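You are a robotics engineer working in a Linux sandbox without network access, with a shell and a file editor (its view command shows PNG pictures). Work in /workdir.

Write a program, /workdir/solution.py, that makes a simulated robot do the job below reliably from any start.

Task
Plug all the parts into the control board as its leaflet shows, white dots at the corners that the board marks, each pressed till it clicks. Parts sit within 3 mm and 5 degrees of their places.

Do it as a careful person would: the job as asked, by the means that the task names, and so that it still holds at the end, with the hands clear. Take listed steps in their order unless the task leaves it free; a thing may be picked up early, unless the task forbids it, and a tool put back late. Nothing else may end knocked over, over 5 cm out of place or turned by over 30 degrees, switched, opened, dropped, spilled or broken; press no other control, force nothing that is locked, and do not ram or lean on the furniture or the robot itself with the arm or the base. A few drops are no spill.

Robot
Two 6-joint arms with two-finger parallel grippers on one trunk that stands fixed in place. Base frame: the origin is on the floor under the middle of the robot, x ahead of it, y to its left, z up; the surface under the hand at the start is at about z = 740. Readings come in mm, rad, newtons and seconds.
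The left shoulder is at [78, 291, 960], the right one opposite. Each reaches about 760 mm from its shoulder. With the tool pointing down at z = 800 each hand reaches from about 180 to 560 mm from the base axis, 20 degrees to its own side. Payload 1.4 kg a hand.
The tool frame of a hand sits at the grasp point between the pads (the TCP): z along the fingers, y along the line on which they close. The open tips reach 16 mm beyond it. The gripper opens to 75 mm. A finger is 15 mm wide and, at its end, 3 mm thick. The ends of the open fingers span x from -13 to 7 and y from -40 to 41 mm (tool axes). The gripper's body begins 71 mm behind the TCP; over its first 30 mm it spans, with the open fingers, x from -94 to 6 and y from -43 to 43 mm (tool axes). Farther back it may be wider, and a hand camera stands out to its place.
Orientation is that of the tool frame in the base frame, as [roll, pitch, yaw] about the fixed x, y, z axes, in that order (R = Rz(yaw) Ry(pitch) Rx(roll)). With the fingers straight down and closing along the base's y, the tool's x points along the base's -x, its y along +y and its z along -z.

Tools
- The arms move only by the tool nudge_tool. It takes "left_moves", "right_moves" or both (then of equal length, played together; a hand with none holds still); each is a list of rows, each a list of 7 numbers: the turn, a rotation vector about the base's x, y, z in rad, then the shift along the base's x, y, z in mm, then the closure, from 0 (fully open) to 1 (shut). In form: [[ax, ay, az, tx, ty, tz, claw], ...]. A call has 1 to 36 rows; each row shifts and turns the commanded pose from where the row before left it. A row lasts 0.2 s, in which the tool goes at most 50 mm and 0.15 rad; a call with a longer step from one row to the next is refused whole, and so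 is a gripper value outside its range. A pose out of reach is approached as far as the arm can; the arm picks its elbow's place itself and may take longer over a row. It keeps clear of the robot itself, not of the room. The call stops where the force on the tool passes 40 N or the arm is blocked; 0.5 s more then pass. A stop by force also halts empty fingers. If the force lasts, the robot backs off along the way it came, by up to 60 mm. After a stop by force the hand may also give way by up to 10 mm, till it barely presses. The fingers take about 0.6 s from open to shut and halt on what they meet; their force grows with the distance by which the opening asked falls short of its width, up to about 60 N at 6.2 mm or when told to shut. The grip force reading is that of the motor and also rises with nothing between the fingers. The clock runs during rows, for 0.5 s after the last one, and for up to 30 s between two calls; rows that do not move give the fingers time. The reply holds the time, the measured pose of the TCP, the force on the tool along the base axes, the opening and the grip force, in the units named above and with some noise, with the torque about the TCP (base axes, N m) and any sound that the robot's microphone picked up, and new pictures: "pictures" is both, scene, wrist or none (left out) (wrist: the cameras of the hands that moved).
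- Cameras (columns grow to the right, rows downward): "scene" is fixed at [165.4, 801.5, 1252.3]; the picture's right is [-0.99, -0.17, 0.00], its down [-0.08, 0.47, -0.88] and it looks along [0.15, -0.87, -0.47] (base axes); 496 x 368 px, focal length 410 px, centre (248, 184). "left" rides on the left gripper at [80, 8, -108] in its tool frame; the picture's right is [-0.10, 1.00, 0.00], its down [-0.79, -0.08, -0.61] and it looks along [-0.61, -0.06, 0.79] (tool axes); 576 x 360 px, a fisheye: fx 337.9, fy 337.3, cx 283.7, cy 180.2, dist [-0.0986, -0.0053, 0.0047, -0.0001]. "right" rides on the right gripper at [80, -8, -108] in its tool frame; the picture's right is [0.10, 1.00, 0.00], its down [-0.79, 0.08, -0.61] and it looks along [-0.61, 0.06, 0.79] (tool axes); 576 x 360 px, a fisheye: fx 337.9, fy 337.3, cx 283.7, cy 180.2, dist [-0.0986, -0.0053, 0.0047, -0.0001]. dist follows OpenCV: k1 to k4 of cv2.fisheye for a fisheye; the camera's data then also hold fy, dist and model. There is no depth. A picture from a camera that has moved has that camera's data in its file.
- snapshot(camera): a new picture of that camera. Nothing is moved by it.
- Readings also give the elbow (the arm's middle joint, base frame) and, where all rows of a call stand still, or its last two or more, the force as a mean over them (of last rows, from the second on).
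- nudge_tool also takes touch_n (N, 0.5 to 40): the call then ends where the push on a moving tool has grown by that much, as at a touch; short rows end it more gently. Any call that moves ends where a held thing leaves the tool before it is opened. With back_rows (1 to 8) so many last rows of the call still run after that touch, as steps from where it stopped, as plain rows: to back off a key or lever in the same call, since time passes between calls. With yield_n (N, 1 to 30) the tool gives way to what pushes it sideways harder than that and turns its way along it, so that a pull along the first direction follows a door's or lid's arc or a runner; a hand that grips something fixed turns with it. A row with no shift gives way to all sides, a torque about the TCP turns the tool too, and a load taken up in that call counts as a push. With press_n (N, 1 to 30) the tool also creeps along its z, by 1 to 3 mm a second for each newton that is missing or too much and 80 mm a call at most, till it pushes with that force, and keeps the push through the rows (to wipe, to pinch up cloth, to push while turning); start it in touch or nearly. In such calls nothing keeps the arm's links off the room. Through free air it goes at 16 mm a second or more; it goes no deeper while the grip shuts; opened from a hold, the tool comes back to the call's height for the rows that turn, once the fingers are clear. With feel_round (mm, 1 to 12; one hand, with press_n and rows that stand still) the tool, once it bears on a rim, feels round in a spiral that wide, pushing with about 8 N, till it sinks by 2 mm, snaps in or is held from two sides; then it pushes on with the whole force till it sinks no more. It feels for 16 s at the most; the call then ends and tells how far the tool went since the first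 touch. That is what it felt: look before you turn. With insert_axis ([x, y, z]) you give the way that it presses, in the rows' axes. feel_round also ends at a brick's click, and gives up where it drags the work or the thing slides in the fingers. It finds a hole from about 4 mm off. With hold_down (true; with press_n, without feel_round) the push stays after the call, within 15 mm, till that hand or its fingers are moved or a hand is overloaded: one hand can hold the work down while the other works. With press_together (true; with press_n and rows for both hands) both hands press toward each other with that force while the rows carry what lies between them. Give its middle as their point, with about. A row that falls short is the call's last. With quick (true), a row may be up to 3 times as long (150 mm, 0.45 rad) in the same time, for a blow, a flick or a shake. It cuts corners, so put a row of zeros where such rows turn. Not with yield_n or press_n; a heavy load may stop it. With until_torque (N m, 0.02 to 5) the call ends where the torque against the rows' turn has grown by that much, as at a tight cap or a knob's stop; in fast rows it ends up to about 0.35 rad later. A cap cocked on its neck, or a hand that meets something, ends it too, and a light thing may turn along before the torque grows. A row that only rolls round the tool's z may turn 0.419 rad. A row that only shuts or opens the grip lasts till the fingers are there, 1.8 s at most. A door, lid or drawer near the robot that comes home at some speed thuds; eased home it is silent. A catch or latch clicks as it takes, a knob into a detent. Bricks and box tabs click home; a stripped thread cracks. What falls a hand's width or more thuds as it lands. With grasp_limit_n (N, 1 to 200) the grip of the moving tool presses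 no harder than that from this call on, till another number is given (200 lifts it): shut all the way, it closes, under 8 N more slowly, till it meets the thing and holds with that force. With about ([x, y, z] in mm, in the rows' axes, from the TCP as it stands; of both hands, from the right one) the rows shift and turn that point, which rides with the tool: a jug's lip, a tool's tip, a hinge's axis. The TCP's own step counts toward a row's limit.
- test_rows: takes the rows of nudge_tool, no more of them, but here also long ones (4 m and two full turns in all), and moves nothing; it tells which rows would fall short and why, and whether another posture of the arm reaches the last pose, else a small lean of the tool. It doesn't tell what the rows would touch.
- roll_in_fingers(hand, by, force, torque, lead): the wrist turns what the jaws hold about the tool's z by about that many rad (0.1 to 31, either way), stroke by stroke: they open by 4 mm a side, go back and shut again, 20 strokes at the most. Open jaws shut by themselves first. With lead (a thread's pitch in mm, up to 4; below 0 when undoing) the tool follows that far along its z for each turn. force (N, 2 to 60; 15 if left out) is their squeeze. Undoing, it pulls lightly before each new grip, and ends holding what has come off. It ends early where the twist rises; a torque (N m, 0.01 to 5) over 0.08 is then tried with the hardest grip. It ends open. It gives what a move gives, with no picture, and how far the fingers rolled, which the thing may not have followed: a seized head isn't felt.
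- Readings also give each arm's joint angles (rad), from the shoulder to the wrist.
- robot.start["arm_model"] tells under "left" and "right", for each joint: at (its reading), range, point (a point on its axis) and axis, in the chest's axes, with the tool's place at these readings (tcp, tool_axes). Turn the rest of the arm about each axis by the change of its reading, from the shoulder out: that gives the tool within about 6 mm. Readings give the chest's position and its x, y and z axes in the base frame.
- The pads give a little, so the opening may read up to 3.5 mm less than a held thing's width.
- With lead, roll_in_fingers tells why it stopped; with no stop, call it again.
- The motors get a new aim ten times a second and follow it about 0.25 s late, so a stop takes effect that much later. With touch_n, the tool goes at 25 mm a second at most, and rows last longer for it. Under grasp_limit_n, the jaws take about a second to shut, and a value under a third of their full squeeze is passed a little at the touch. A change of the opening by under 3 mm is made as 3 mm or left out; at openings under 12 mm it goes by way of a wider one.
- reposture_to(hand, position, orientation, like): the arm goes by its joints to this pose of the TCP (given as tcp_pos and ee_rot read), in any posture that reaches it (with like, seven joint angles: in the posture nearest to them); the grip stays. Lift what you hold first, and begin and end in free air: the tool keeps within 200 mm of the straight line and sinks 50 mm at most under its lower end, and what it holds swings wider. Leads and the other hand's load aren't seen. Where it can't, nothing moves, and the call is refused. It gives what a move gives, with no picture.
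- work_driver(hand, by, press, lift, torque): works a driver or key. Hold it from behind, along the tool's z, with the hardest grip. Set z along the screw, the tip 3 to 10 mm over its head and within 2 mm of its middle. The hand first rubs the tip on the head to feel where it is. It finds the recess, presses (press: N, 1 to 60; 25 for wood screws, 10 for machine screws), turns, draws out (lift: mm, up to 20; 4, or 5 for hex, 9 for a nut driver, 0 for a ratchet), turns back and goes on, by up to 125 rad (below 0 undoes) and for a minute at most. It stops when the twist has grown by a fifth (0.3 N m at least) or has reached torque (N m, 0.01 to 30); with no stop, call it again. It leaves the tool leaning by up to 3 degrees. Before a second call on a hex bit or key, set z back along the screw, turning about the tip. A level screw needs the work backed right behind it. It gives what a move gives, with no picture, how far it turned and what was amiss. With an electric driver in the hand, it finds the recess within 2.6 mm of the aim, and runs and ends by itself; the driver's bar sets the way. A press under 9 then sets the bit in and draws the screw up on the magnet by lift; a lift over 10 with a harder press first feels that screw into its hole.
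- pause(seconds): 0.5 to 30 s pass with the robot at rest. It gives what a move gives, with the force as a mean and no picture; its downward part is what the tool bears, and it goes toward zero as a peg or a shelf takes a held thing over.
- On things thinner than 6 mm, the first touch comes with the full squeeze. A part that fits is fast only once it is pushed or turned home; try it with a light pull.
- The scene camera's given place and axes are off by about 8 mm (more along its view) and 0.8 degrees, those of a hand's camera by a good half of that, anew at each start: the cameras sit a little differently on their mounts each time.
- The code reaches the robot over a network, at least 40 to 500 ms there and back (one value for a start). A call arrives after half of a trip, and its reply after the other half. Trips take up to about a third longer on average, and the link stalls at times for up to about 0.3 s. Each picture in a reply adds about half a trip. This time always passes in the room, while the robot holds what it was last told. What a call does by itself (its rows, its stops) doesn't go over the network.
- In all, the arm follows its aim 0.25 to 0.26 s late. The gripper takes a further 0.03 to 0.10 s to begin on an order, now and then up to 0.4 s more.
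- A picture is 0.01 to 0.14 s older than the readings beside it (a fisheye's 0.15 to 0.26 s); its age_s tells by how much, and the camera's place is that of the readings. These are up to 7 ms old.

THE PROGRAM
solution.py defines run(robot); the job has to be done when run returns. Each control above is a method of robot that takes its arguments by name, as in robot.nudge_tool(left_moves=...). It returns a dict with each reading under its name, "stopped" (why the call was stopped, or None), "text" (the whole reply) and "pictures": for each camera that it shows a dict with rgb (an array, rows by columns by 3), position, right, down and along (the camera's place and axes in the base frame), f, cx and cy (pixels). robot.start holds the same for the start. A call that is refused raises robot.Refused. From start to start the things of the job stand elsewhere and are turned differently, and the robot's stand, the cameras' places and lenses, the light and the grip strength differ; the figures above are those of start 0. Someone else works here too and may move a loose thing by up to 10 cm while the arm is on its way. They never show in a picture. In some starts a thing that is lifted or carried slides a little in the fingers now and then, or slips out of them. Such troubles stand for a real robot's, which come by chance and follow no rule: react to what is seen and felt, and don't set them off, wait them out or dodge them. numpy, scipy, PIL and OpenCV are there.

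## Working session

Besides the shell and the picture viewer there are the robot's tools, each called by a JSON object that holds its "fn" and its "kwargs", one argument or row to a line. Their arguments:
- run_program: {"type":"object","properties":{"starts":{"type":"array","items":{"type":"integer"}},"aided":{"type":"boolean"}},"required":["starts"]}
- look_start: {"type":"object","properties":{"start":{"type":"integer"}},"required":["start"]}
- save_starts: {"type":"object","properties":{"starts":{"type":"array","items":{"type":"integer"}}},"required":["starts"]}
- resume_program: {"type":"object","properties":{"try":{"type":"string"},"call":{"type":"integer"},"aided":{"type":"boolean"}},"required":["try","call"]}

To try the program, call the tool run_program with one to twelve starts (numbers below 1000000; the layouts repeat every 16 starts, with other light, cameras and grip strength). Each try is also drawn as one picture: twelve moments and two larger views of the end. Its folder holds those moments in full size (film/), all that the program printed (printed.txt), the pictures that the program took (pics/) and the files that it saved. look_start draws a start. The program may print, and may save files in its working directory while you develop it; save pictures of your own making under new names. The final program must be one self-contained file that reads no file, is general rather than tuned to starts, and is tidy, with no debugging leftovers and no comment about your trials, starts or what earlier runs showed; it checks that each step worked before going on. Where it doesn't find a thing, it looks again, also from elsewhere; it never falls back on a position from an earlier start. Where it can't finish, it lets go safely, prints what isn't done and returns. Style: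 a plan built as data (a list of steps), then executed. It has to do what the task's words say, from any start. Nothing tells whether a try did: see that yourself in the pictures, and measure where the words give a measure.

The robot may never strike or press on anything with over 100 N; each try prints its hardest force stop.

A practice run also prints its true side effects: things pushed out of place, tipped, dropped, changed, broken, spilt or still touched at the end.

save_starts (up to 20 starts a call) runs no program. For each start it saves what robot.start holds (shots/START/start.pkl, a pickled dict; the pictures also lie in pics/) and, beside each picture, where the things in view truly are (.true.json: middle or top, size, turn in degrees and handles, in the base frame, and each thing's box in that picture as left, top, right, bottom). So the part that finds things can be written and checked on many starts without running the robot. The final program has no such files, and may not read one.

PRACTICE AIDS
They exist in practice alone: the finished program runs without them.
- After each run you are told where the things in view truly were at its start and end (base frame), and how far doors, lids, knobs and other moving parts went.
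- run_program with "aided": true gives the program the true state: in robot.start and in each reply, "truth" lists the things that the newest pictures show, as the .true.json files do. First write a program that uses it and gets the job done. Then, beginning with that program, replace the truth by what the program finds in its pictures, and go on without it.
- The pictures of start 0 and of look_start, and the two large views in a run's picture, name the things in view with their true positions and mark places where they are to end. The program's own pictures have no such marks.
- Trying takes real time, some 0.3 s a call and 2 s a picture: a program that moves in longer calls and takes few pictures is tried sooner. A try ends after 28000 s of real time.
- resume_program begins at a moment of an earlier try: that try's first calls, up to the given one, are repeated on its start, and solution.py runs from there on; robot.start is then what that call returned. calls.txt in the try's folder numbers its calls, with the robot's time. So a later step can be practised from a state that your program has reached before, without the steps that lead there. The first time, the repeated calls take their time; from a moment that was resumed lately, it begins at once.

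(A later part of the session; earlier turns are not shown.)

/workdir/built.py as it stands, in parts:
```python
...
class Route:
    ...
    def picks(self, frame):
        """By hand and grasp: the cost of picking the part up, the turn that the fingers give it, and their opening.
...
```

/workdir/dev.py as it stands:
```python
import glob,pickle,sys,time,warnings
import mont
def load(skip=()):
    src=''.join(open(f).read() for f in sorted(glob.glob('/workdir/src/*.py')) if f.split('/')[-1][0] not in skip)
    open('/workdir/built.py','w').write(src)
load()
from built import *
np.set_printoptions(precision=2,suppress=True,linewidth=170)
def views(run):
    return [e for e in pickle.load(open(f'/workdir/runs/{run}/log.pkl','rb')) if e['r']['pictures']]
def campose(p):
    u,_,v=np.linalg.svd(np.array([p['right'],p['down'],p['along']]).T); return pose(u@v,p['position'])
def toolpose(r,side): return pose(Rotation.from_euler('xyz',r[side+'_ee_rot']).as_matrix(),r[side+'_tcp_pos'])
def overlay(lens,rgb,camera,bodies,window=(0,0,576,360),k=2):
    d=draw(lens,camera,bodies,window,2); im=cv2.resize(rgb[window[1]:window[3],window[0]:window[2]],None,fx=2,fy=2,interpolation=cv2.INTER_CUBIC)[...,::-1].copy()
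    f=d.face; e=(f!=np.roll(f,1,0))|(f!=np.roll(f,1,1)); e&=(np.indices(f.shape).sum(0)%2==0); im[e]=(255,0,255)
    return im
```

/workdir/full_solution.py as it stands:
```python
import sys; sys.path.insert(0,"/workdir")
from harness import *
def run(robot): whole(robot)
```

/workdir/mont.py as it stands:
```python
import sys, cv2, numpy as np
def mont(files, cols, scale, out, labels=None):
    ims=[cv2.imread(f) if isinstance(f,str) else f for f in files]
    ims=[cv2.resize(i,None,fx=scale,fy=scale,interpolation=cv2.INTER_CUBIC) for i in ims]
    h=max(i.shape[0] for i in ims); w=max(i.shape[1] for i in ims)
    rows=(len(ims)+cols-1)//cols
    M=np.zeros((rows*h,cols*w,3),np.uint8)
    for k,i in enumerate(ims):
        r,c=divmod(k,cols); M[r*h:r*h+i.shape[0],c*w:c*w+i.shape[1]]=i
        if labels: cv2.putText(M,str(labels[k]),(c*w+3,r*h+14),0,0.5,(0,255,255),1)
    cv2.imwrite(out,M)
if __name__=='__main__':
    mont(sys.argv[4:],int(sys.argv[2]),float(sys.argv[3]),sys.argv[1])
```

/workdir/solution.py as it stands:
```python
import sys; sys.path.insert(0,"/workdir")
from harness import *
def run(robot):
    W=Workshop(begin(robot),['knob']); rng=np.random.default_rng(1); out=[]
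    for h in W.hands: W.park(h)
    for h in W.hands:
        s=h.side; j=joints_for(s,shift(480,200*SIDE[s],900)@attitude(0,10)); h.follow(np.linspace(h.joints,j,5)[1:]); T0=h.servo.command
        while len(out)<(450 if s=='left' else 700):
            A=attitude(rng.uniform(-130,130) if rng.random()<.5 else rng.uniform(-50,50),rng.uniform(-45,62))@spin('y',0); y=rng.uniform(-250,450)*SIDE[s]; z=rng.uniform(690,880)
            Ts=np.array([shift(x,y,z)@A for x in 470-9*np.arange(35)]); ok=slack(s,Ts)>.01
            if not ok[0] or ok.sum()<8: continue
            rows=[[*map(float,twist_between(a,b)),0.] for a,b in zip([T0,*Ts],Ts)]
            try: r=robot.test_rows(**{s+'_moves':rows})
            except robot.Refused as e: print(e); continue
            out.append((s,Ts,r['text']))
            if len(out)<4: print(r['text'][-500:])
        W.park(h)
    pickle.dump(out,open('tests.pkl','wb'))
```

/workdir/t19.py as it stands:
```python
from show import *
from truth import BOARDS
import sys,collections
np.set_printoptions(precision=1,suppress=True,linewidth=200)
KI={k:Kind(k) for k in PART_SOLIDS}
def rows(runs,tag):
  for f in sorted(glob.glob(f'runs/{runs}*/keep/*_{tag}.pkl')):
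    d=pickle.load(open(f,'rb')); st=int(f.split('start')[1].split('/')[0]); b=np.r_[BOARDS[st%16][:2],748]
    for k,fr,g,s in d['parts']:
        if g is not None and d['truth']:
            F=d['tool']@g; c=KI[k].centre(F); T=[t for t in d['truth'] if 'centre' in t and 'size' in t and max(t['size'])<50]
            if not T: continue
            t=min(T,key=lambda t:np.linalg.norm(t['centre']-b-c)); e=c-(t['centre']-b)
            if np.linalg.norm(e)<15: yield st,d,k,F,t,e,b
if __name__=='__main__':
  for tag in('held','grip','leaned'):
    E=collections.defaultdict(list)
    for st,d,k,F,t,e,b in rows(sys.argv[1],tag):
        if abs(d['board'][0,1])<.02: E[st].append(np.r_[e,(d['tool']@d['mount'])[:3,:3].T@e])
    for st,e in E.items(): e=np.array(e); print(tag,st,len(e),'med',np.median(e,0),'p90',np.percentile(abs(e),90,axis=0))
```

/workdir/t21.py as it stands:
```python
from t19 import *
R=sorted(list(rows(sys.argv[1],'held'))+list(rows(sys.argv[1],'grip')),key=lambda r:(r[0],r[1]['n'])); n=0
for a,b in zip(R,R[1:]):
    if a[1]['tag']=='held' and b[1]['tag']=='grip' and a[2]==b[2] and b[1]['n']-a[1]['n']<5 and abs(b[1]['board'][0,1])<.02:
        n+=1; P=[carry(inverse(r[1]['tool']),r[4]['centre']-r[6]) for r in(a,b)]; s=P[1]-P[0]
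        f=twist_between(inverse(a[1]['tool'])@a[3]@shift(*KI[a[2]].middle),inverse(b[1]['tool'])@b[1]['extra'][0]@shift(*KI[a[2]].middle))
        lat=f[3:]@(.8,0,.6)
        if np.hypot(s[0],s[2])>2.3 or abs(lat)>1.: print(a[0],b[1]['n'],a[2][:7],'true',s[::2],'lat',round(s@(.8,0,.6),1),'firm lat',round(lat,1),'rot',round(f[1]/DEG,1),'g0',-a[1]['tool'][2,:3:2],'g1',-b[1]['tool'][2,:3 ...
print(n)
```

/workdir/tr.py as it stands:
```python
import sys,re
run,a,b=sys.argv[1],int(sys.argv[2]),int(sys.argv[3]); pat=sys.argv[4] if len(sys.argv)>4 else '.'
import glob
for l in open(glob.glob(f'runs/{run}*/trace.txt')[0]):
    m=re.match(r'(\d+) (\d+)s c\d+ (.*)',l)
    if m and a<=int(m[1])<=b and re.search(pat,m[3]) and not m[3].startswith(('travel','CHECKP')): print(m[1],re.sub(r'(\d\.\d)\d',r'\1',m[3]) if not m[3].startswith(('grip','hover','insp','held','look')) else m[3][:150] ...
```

```bash
cd /workdir
python3 tr.py 020_start24 24 58 'PLAN|hover|held|grip|look|after' | cut -c1-105 | head -18; python3 tr.py 020_start23 88 96 'PLAN|hover|held|grip|look' | cut -c1-105;  python3 show.py 020_start23 $(ls runs/020_start23/keep | awk -F_ '$1>=90 && $1<=96' | sed 's/.pkl//' | tail -3) -w 0 -o -s 0.36
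```

```text
28 look left 0.74 [1.38 0.31] [0.05 0.24 0.33]
28 held 0.71 [0.07 0.31 0.07 -1.24 -0.42 6.18]
30 look left 0.82 [0.58 0.34] [-0.02 -0.03 0.66]
30 grip 2 [0.68 0.81 0.81] [453.96 403.05 401.22 550.74] 0.00 [-2.78 3.06 -6.57] [-2.48 3.60 -7.45]
38 after [0.2 -0.0 0.0 -1.2 -1.2 2.6]
41 look left 0.87 [1.24 0.22] [-0.06 0.38 0.27]
41 PLAN driver left False 9.6 y -5.0 -5.0 0 [18.0 0.0 5.0] [-122.5 234.8 8.5]
42 look left 0.88 [2.17 0.57] [-0.13 0.38 1.07]
42 hover 0.45 0.69 [0.00 0.00 -0.21 -0.09 0.23 0.01]
44 look left 0.88 [1.27 0.19] [0.01 0.44 1.15]
44 held 0.67 [0.04 0.01 -0.29 -0.40 0.40 0.22]
46 look left 0.84 [1.84 0.17] [0.12 -0.51 1.29]
46 grip 0 [0.70 0.75 0.72] [122.97 118.12 143.17 165.62] 0.00 [-1.21 0.54 -1.13] [12.84 -0.45 0.21]
50 look left 0.82 [0.59 0.26] [0.18 0.58 0.69]
50 PLAN driver left False 5.4 y 50.0 -40.0 0 [8.9 -3.1 26.3] [-126.8 110.4 8.5]
51 look left 0.77 [0.93 0.32] [0.17 0.14 0.22]
51 hover 0.30 0.73 [0.00 -0.01 -0.45 0.14 -0.19 -0.01]
56 look left 0.66 [1.63 0.76] [0.37 -0.54 -0.19]
90 look left 0.80 [1.02 0.31] [0.02 0.32 0.54]
90 PLAN driver right False 5.8 y 50.0 -40.0 0 [8.9 -3.1 26.3] [-106.4 22.5 8.5]
92 look right 0.72 [2.74 0.83] [0.20 0.61 0.88]
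92 hover 0.20 0.67 [0.00 -0.00 -0.08 -0.03 0.01 0.01]
94 look right 0.65 [2.31 0.28] [0.02 0.40 2.30]
94 held 0.16 [0.18 0.88 0.14 5.95 -0.78 -1.18]
96 look right 0.81 [2.45 0.45] [-0.04 -0.41 1.00]
96 grip 2 [0.22 0.39 0.67] [231.72 185.61 146.83 241.79] 0.00 [7.69 -2.38 0.30] [1.81 -5.34 1.89]
```

View /workdir/v/a.png

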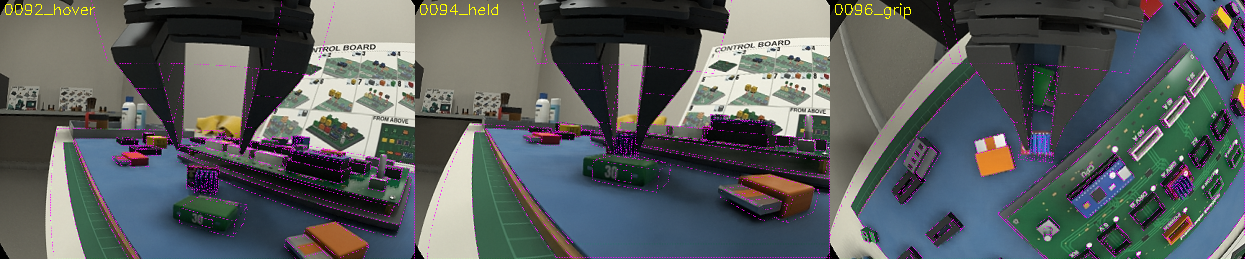

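```bash
cd /workdir; cp full_solution.py solution.py; wc -l src/*.py harness.py dev.py
```

```text
    66 src/a_head.py
    37 src/b_shapes.py
   104 src/c_model.py
   109 src/d_render.py
   165 src/e_compare.py
   388 src/e_find.py
    53 src/f_kin.py
   347 src/g_hand.py
   280 src/h_plan.py
   244 src/i_work.py
   288 src/j_move.py
     3 src/z_dev.py
    70 harness.py
    17 dev.py
  2171 total
```

```bash
cd /workdir; cat src/a_head.py src/f_kin.py src/g_hand.py
```

```text
"""Plugs the fifteen loose parts into the control board in the order of its leaflet.

Lengths are in mm. Poses are 4 x 4 matrices. The bench frame has its origin on the blue mat under
the middle of the board, x away from the robot, y to its left and z up.
"""
import functools
import itertools
from collections import namedtuple

import cv2
import numpy as np
from scipy.ndimage import map_coordinates
from scipy.optimize import least_squares, linear_sum_assignment
from scipy.spatial import ConvexHull
from scipy.spatial.transform import Rotation

DEG = np.pi / 180


# ---------------------------------------------------------------- poses

def turn(vector):
    return cv2.Rodrigues(np.array(vector, float))[0]


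def turn_vector(rotation):
    return Rotation.from_matrix(rotation).as_rotvec()


def pose(rotation=None, place=(0, 0, 0)):
    result = np.eye(4)
    if rotation is not None:
        result[:3, :3] = rotation
    result[:3, 3] = place
    return result


def shift(x=0.0, y=0.0, z=0.0):
    return pose(None, (x, y, z))


def spin(axis, degrees):
    return pose(turn(np.eye(3)["xyz".index(axis)] * degrees * DEG))


def inverse(frame):
    return pose(frame[:3, :3].T, -frame[:3, :3].T @ frame[:3, 3])


def carry(frame, points):
    return np.asarray(points, float) @ frame[:3, :3].T + frame[:3, 3]


def moved(frame, twist):
    """The frame turned about its own origin and shifted, both along the outer axes."""
    return pose(turn(twist[:3]) @ frame[:3, :3], frame[:3, 3] + twist[3:])


def twist_between(start, end):
    return np.r_[turn_vector(end[:3, :3] @ start[:3, :3].T), end[:3, 3] - start[:3, 3]]


def apart(a, b):
    """Distance in mm and angle in degrees between two poses."""
    twist = twist_between(a, b)
    return np.linalg.norm(twist[3:]), np.linalg.norm(twist[:3]) / DEG


# ---------------------------------------------------------------- the arm's joints

JOINT_LOW = np.array([-2.58, -1.53, 0.30, -1.53, -1.53, -2.05])
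JOINT_HIGH = np.array([2.58, 2.05, 3.05, 1.53, 1.53, 2.05])
JOINT_AXES = np.array([(0, 0, 1), (0, 1, 0), (0, 1, 0), (0, 1, 0), (-1, 0, 0), (0, 0, 1)], float)
JOINT_STEPS = np.array([(0, 0, 0), (20, 0, 0), (0, 0, 264), (-60, 0, 245), (0, 0, 74), (0, 0, 0)], float)
STIFFNESS = np.array([80, 80, 80, 10, 10, 10.0])
WRIST_TO_TOOL = np.array([44, 0, 166.3])
SHOULDER = {"left": np.array([60, 300, 960.0]), "right": np.array([60, -300, 960.0])}
SIDE = {"left": 1, "right": -1}


def joints_for(side, tools):
    """Joint angles for tool poses in the base frame (one or a stack), elbow up; nan where out of reach."""
    axes = tools[..., :3, :3]
    x, y, z = np.moveaxis(tools[..., :3, 3] - axes @ WRIST_TO_TOOL - SHOULDER[side], -1, 0)
    swing = np.arctan2(y, x)
    cos, sin = np.cos(swing)[..., None], np.sin(swing)[..., None]
    outward = cos * axes[..., 0, :] + sin * axes[..., 1, :]
    across = cos * axes[..., 1, :] - sin * axes[..., 0, :]
    pitch = np.arctan2(outward[..., 2], axes[..., 2, 2]) % (2 * np.pi)
    reach, height = np.hypot(x, y) - 20 - 74 * np.sin(pitch), z - 74 * np.cos(pitch)
    upper, fore = 264, np.hypot(60, 245)
    bend = (reach ** 2 + height ** 2 - upper ** 2 - fore ** 2) / (2 * upper * fore)
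    bend = np.arccos(np.where(np.abs(bend) < 1, bend, np.nan))
    shoulder = np.arctan2(reach, height) - np.arctan2(fore * np.sin(bend), upper + fore * np.cos(bend))
    elbow = bend + np.arctan2(60, 245)
    return np.stack([swing, shoulder, elbow, pitch - shoulder - elbow, np.arcsin(across[..., 2].clip(-1, 1)),
                     np.arctan2(across[..., 0], across[..., 1])], -1)


def slack(side, tools):
    """How far the tightest joint is from its end, in rad; -1 where out of reach."""
    joints = joints_for(side, tools)
    return np.nan_to_num(np.minimum(joints - JOINT_LOW, JOINT_HIGH - joints).min(-1), nan=-1)


def chain(side, joints):
    """The frames of the six links and of the tool."""
    frames, frame = [], pose(None, SHOULDER[side])
    for step, axis, angle in zip(JOINT_STEPS, JOINT_AXES, joints):
        frame = frame @ pose(turn(axis * angle), step)
        frames.append(frame)
    return frames + [frame @ pose(None, WRIST_TO_TOOL)]


def jacobian(side, joints, point):
    """How the tool turns and how a point of its frame moves with each joint, a column to each."""
    frames = chain(side, joints)
    axes = np.array([frame[:3, :3] @ axis for frame, axis in zip(frames, JOINT_AXES)])
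    return np.c_[axes, np.cross(axes, carry(frames[-1], point) - np.array(frames)[:-1, :3, 3])].T


# ---------------------------------------------------------------- the hand's shape

FINGER_FRONT, FINGER_TIP = 6.4, 15.7
FINGER_SECTIONS = np.array([  # z, x of the sloping edge, y of the pad, y of the back
    (FINGER_TIP, -5.3, 0.3, 2.7), (-13.4, -28, 0.8, 7.5), (-38, -53, 2, 17.7), (-54, -90, 2.7, 24.3),
    (-66, -94, 3, 25)])
FINGER_OUTLINE = np.array([(6.4, 22.2, -48.7), (6.6, 7.5, -13.4), (6.4, 2.75, 14.7), (5.2, 0.65, 15.7),
                           (-5.3, 0.25, 14.6), (-19.3, 0.1, -3), (-35.9, 1.3, -21.4), (-45.7, 1.95, -31.8)])
WIDEST = 75.0


def finger_shape(sign):
    rings = [[(x, sign * y, z) for x in (FINGER_FRONT, edge) for y in (pad, back)]
             for z, edge, pad, back in FINGER_SECTIONS]
    return Shape([hull("black", a + b) for a, b in zip(rings, rings[1:])]
                 + [("black", (-94, 9), sorted((-45 * sign, 27 * sign)), (-100, -56))])


FINGERS = {sign: finger_shape(sign) for sign in (1, -1)}


def finger_bodies(tool, gap):
    return [(shape, tool @ shift(y=sign * gap / 2)) for sign, shape in FINGERS.items()]


def nominal_mount(side):
    return shift(80, 8 * SIDE[side], -108) @ spin("z", 5.7 * SIDE[side]) @ spin("y", -37.6) @ spin("z", 90)


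def outline_distance(rgb):
    """Signed distance from the outline of dark things, on a grid of quarter pixels."""
    grey = cv2.resize(blur(rgb.astype(np.float32).mean(2), 0.7), None, fx=4, fy=4, interpolation=cv2.INTER_CUBIC)
    low, high = cv2.erode(grey, np.ones((41, 41))), cv2.dilate(grey, np.ones((41, 41)))
    dark = np.where(high - low > 45, grey < (high + low) / 2, grey < 85).astype(np.uint8)
    return blur(cv2.distanceTransform(1 - dark, cv2.DIST_L2, 5) - cv2.distanceTransform(dark, cv2.DIST_L2, 5), 1.5) / 4


def fit_mount(side, lens, views):
    """The camera's pose on the hand, from (picture, gap) views of the fingers before a light wall.

    Also gives the misfit in pixels.
    """
    outline = np.concatenate([np.linspace(a, b, count + 2)[1:-1] for a, b, count in
                              zip(FINGER_OUTLINE, FINGER_OUTLINE[1:], (14, 8, 2, 4, 7, 7, 5))])
    fields = [(outline_distance(rgb), np.concatenate([(outline + (0, gap / 2, 0)) * (1, sign, 1) for sign in FINGERS]))
              for rgb, gap in views]

    def mount(twist):
        return moved(nominal_mount(side), twist * np.repeat([DEG, 1], 3))

    def distances(twist, shifts):
        return np.concatenate([
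            map_coordinates(field, (lens.project(carry(inverse(mount(twist)), points - shifts)) * 4 + 1.5).T[::-1],
                            order=1, mode="nearest") for field, points in fields])

    def misfit(twist):
        return np.r_[distances(twist, 0), twist * np.repeat([0.4, 0.04], 3)]

    shifts = np.array(list(itertools.product(range(-12, 13, 2), repeat=3)))
    order = np.argsort(np.abs(distances(np.zeros(6), shifts[:, None])).clip(0, 5).mean(0))
    fits = [least_squares(misfit, np.r_[0, 0, 0, start] + 0.01, loss="cauchy", f_scale=1) for start in shifts[order[:4]]]
    twist = least_squares(misfit, min(fits, key=lambda fit: fit.cost).x, loss="soft_l1", f_scale=0.3).x
    return mount(twist), np.percentile(np.abs(misfit(twist)), 80)


# ---------------------------------------------------------------- where the hand truly is

LINK_MASSES = ((1, 1.4, (0, 0, 130)), (2, 1.0, (-50, 0, 120)), (3, 0.85, (0, 0, 60)), (5, 0.9, (0, 0, 70)))


def gravity_load(side, joints):
    """The torque of the arm's weight on each joint, as a share of the usual one."""
    frames, torques = chain(side, joints), np.zeros(6)
    for link, mass, centre in LINK_MASSES:
        for j in range(link + 1):
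            lever = carry(frames[link], centre) - frames[j][:3, 3]
            torques[j] += frames[j][:3, :3] @ JOINT_AXES[j] @ (-lever[1], lever[0], 0) * mass / 100
    return torques / (1, 5, 4, 1, 1, 1)


class Calibration:
    """A Kalman filter that learns from pictures how a hand's true pose follows from its readings."""

    OFFSET, SAG, PLAY, LOCAL, STAND, FLANGE = (slice(6 * k, 6 * k + 6) for k in range(6))
    LOCAL_SPREAD = np.array([0.08, 0.1, 0.1, 0.2, 0.2, 0.2]) * DEG

    def __init__(self, side, bench_place):
        self.side = side
        self.stand = pose(None, SHOULDER[side] - bench_place)
        self.state, self.pictures = np.zeros(36), 0
        self.state[self.PLAY] = -0.08 * DEG
        self.spread = np.diag(np.r_[np.array([1.5, 1.5, 1.5, 5, 2.5, 2.5]) * DEG, [0.5 * DEG] * 6, [0.1 * DEG] * 6,
                                    self.LOCAL_SPREAD, [DEG] * 3, 60, 60, 5, [0.5 * DEG] * 3, [1.5] * 3] ** 2)

    def ends(self, state):
        """The base frame in the bench frame, and the true tool frame in the nominal one."""
        return (moved(self.stand, state[self.STAND]) @ pose(None, -SHOULDER[self.side]),
                moved(np.eye(4), state[self.FLANGE]))

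    def bench_place(self):
        return inverse(self.ends(self.state)[0])[:3, 3]

    def error(self, state, load, heading):
        return state[self.OFFSET] + state[self.SAG] * load + state[self.PLAY] * heading + state[self.LOCAL]

    def tool(self, joints, heading, state=None, load=None):
        state = self.state if state is None else state
        load = gravity_load(self.side, joints) if load is None else load
        base, flange = self.ends(state)
        return base @ chain(self.side, joints + self.error(state, load, heading))[-1] @ flange

    def true_joints(self, tools):
        base, flange = self.ends(self.state)
        return joints_for(self.side, inverse(base) @ tools @ inverse(flange))

    def readings(self, tool, heading):
        joints = self.true_joints(tool)
        return joints - self.error(self.state, gravity_load(self.side, joints - self.state[self.OFFSET]), heading)

    def travel(self, angle):
        """What a picture told about one posture holds less the farther the arm has moved since."""
        kept = np.ones(36)
        kept[self.LOCAL] = np.exp(-0.03 - angle / 0.6)
        self.state *= kept
        self.spread *= np.outer(kept, kept)
        self.spread[self.LOCAL, self.LOCAL] += np.diag(self.LOCAL_SPREAD ** 2 * (1 - kept[self.LOCAL] ** 2))

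    def linearise(self, joints, heading, mount, state):
        load = gravity_load(self.side, joints)
        camera = self.tool(joints, heading, state, load) @ mount
        slopes = [twist_between(camera, self.tool(joints, heading, state + step, load) @ mount) * 1e4
                  for step in np.eye(36) * 1e-4]
        return camera, np.array(slopes).T

    def learn(self, joints, heading, mount, seen, information):
        noise = np.linalg.inv(information + 1e-6 * np.eye(6)) + np.diag(np.repeat([0.03 * DEG, 0.15], 3) ** 2)
        state = self.state
        for _ in range(2):
            camera, slopes = self.linearise(joints, heading, mount, state)
            surprise = twist_between(camera, seen) + slopes @ (state - self.state)
            excess = surprise @ np.linalg.solve(slopes @ self.spread @ slopes.T + noise, surprise) / 20
            spread = self.spread.copy()
            spread[self.LOCAL, self.LOCAL] += np.diag(self.LOCAL_SPREAD ** 2) * max(excess - 1, 0) * 4
            gain = spread @ slopes.T @ np.linalg.inv(slopes @ spread @ slopes.T + noise)
            state = self.state + gain @ surprise
        self.state, self.spread = state, spread - gain @ slopes @ spread
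        self.spread, self.pictures = (self.spread + self.spread.T) / 2, self.pictures + 1


# ---------------------------------------------------------------- moving a hand

SCATTER = np.array([0.1, 0.16, 0.2, 0.18, 0.13, 0.14]) * DEG
JOINT_SETS = np.array(list(itertools.product((0, 1), repeat=6)))
USUAL_BENCH = np.array([480, 0, 748.0])


class Servo:
    """A Kalman filter that learns where an arm's command stands and by how much each joint trails it."""

    COMMAND, LOCAL = slice(0, 6), slice(6, 12)
    LOCAL_SPREAD = np.array([0.1, 0.13, 0.17, 0.17, 0.1, 0.12]) * DEG
    TERMS = np.array([  # mean and spread, in degrees, of: offset, sag under load, friction, friction under load
        ((0, 0, -0.3, -0.1, 0, 0), (0.1, 0.2, 0.25, 0.15, 0.1, 0.2)),
        ((0, -0.13, 0.2, -0.15, -0.7, 0), (0, 0.12, 0.2, 0.12, 0.5, 0)),
        ((0.23, 0.32, 0.6, 0.48, 0.52, 0.52), (0.07, 0.15, 0.15, 0.1, 0.06, 0.07)),
        ((0, 0.44, 0.03, 0.25, 0.4, 0), (0, 0.08, 0.08, 0.08, 0.3, 0))]) * DEG

    def __init__(self, side, joints):
        self.side, self.state = side, np.r_[np.zeros(12), self.TERMS[:, 0].ravel()]
        self.spread = np.diag(np.r_[np.zeros(6), self.LOCAL_SPREAD, self.TERMS[:, 1].ravel()] ** 2)
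        self.restart(joints, 0.2 * DEG)

    def slopes(self):
        """How the commanded joints change as the command turns about its own axes and shifts along the base's."""
        joints = joints_for(self.side, self.command)
        return np.linalg.solve(jacobian(self.side, joints, np.zeros(3)),
                               np.block([[self.command[:3, :3], np.zeros((3, 3))], [np.zeros((3, 3)), np.eye(3)]]))

    def restart(self, joints, spread):
        """The robot has set the command anew, to about these joints."""
        self.command = chain(self.side, joints)[-1]
        self.spread[self.COMMAND], self.spread[:, self.COMMAND] = 0, 0
        self.spread[self.COMMAND, self.COMMAND] = np.linalg.inv(self.slopes().T @ self.slopes()) * spread ** 2

    def terms(self, joints, heading):
        load = gravity_load(self.side, joints)
        return np.hstack([np.diag(term * np.ones(6)) for term in (0, 1, 1, load, heading, heading * np.abs(load))])

    def lead(self, joints, heading=0):
        return self.terms(joints, heading) @ self.state

    def travel(self, angles):
        """What was learned about the friction at one place holds less the farther a joint has turned since."""
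        kept = np.ones(len(self.state))
        kept[self.LOCAL] = np.exp(-np.abs(angles) / (4 * DEG))
        self.state *= kept
        self.spread *= np.outer(kept, kept)
        self.spread[self.LOCAL, self.LOCAL] += np.diag(self.LOCAL_SPREAD ** 2 * (1 - kept[self.LOCAL] ** 2))

    def learn(self, start, joints, heading):
        """Learns from joints that came to rest in free air. heading is 0 for those that were to stay at the start."""
        heading = np.where((heading == 0) & (np.abs(joints - start) > 0.15 * DEG), np.sign(joints - start), heading)
        slopes = self.terms(joints, heading)
        surprise = joints_for(self.side, self.command) - joints - slopes @ self.state
        stuck = np.abs(joints - start) < 0.1 * DEG
        used = (heading != 0) & ~(stuck & (surprise * heading < 0))
        self.spread[self.LOCAL, self.LOCAL] += np.diag((used & stuck) * surprise ** 2)
        slopes[:, self.COMMAND] = -self.slopes()
        slopes, surprise = slopes[used], surprise[used]
        expected = slopes @ self.spread @ slopes.T + np.diag(SCATTER[used] ** 2)
        expected += np.diag(np.maximum(surprise ** 2 / 6 - expected.diagonal(), 0))
        gain = self.spread @ slopes.T @ np.linalg.inv(expected)
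        self.state, self.spread = self.state + gain @ surprise, self.spread - gain @ expected @ gain.T
        self.command = shift(*self.state[3:6]) @ self.command @ pose(turn(self.state[:3]))
        self.state[self.COMMAND] = 0


class Hand:
    """One arm. Its command is kept ahead of the joints by what their friction swallows."""

    def __init__(self, robot, side):
        self.robot, self.side, self.other = robot, side, None
        self.lens = Lens(robot.start["pictures"][side])
        self.mount = nominal_mount(side)
        self.read(robot.start)
        self.calibration, self.servo, self.heading = Calibration(side, USUAL_BENCH), Servo(side, self.joints), np.zeros(6)
        self.closure, self.load, self.held_gap, self.parked, self.clicked = 0.0, None, 0.0, False, False

    def read(self, reply):
        self.reply = reply
        self.joints = joints_for(self.side, pose(Rotation.from_euler("xyz", reply[self.side + "_ee_rot"]).as_matrix(),
                                                 reply[self.side + "_tcp_pos"]))
        self.gap = reply[self.side + "_finger_gap"]

    def tool(self):
        return self.calibration.tool(self.joints, self.heading)

    def readings(self, tool):
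        return self.calibration.readings(tool, self.heading)

    def call(self, commands, **options):
        """One call that leads the joints' command through these values. False if it was stopped."""
        before, tools = self.joints, [self.servo.command] + [chain(self.side, joints)[-1] for joints in commands]
        rows = [[*map(float, twist_between(a, b)), float(self.closure)] for a, b in zip(tools, tools[1:])]
        self.read(self.robot.nudge_tool(**{self.side + "_moves": rows}, **options))
        self.calibration.travel(np.linalg.norm(self.joints - before))
        self.servo.travel(self.joints - before)
        self.clicked |= "snap" in str(self.reply.get("heard"))
        self.servo.command = tools[-1]
        if self.reply["stopped"]:
            self.servo.restart(self.joints + np.clip((commands[-1] - self.joints) / 8, -0.6 * DEG, 0.6 * DEG), 0.6 * DEG)
            self.other.read(self.reply)
            self.other.servo.restart(self.other.joints, 0.2 * DEG)
        return not self.reply["stopped"]

    def commanded(self):
        return joints_for(self.side, self.servo.command)

    def command(self, corners, rest, **options):
        """Goes through the joint commands, one row to each where the rows' limits allow, and rests for some rows."""
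        commands = []
        for start, end in zip([self.commanded(), *corners], corners):
            for count in itertools.count(1):
                tools = [chain(self.side, joints)[-1] for joints in np.linspace(start, end, count + 1)]
                if (np.array([apart(a, b) for a, b in zip(tools, tools[1:])]) < (45, 8.3)).all():
                    break
            commands += list(np.linspace(start, end, count + 1)[1:])
        commands += [corners[-1]] * rest
        while len(commands) > 36:
            if not self.call(commands[:30]):
                return False
            commands = commands[30:]
        return self.call(commands, **options)

    def follow(self, path, rest=2, touching=False, **options):
        """Runs through joint readings. Unless it may end in touch, it learns from where the joints come to rest."""
        corners, first, moving = [], self.joints, np.zeros(6, bool)
        for last, joints in zip([first, *path], path):
            stepping = np.abs(joints - last) > 0.02 * DEG
            self.heading, moving = np.where(stepping, np.sign(joints - last), self.heading), moving | stepping
            corners.append(joints + self.servo.lead(joints, moving * self.heading))
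        if not self.command(corners, rest, **options):
            return False
        trace("miss", self.side[0], touching, rest, (self.joints - path[-1]) / DEG, (path[-1] - first) / DEG)  # dev
        if rest and not touching:
            self.servo.learn(first, self.joints, moving * self.heading)
        return True

    def glide(self, tool, step=8, **options):
        """Moves in a straight line, by about so many mm a row."""
        start = self.tool()
        twist = twist_between(start, tool)
        shares = np.linspace(0, 1, int(np.linalg.norm(twist * np.repeat([100, 1], 3)) / step) + 2)[1:]
        return self.follow([self.within_reach(moved(start, twist * share)) for share in shares], **options)

    def within_reach(self, tool):
        """Joint readings for the pose, drawn in toward the shoulder if it is too far out."""
        shoulder = self.calibration.stand[:3, 3]
        for share in np.arange(0, 0.5, 0.005):
            joints = self.readings(shift(*share * (shoulder - tool[:3, 3])[:2]) @ tool)
            if joints[2] > JOINT_LOW[2] + 0.04:
                return np.clip(joints, JOINT_LOW + 0.02, JOINT_HIGH - 0.02)
        return self.joints

    def aim(self, tool, point):
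        """Joint readings that bring a point of the tool frame to where that pose has it.

        Joints stick and slip, so those whose help is worth less than their scatter stay as they are.
        """
        target = self.within_reach(tool)
        slopes = jacobian(self.side, target, point) * np.array([45, 45, 45, 1, 1, 0.6])[:, None]
        miss = slopes @ (target - self.joints)
        steps = np.linalg.pinv(slopes * JOINT_SETS[:, None], 1e-6) @ miss
        scatter = SCATTER * JOINT_SETS * np.where(np.abs(steps) > 0.6 * DEG, 0.7, 1.1)
        costs = ((steps @ slopes.T - miss) ** 2).sum(1) + scatter ** 2 @ (slopes ** 2).sum(0)
        return self.joints + steps[costs.argmin()]

    def approach(self, tool, point, rows, **options):
        """A short, exact move."""
        return self.follow(np.linspace(self.joints, self.aim(tool, point), rows + 1)[1:], **options)

    def push(self, joints, point, forces, rest=2, **options):
        """Aims at the joint readings and pushes there, at a point of the tool frame, with one force after another."""
        levers = jacobian(self.side, joints + self.calibration.state[Calibration.OFFSET], point)[3:] / 1000
        return self.command([joints + self.servo.lead(joints) + force @ levers / STIFFNESS for force in forces], rest, **options)

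    def open_to(self, gap, rows=4, **options):
        self.closure = float(np.clip(1 - gap / WIDEST, 0, 1))
        self.call([self.commanded()] * rows, **options)

    def picture(self):
        return self.reply["pictures"][self.side]["rgb"]

    def view(self, bodies):
        return View(self.shots()[0], self.tool() @ self.mount, bodies)

    def shots(self):
        """The newest picture without the fingers, and without the load as well."""
        load = [(self.load.kind.shape, self.load.grip)] if self.load else []
        drawing = draw(self.lens, self.mount, finger_bodies(np.eye(4), self.gap) + load, (0, 0, *self.lens.size), 1)
        body = drawing.body[drawing.face]
        inside = self.lens.grid(1)[0][..., 2] > 0.5
        fingers, held = np.uint8((body == 0) | (body == 1)), np.uint8(body == 2)
        clear = inside & (cv2.dilate(fingers, np.ones((4, 4))) == 0)
        return [Shot(self.lens, self.picture(), mask) for mask in (clear, clear & (cv2.dilate(held, np.ones((13, 13))) == 0))]
```

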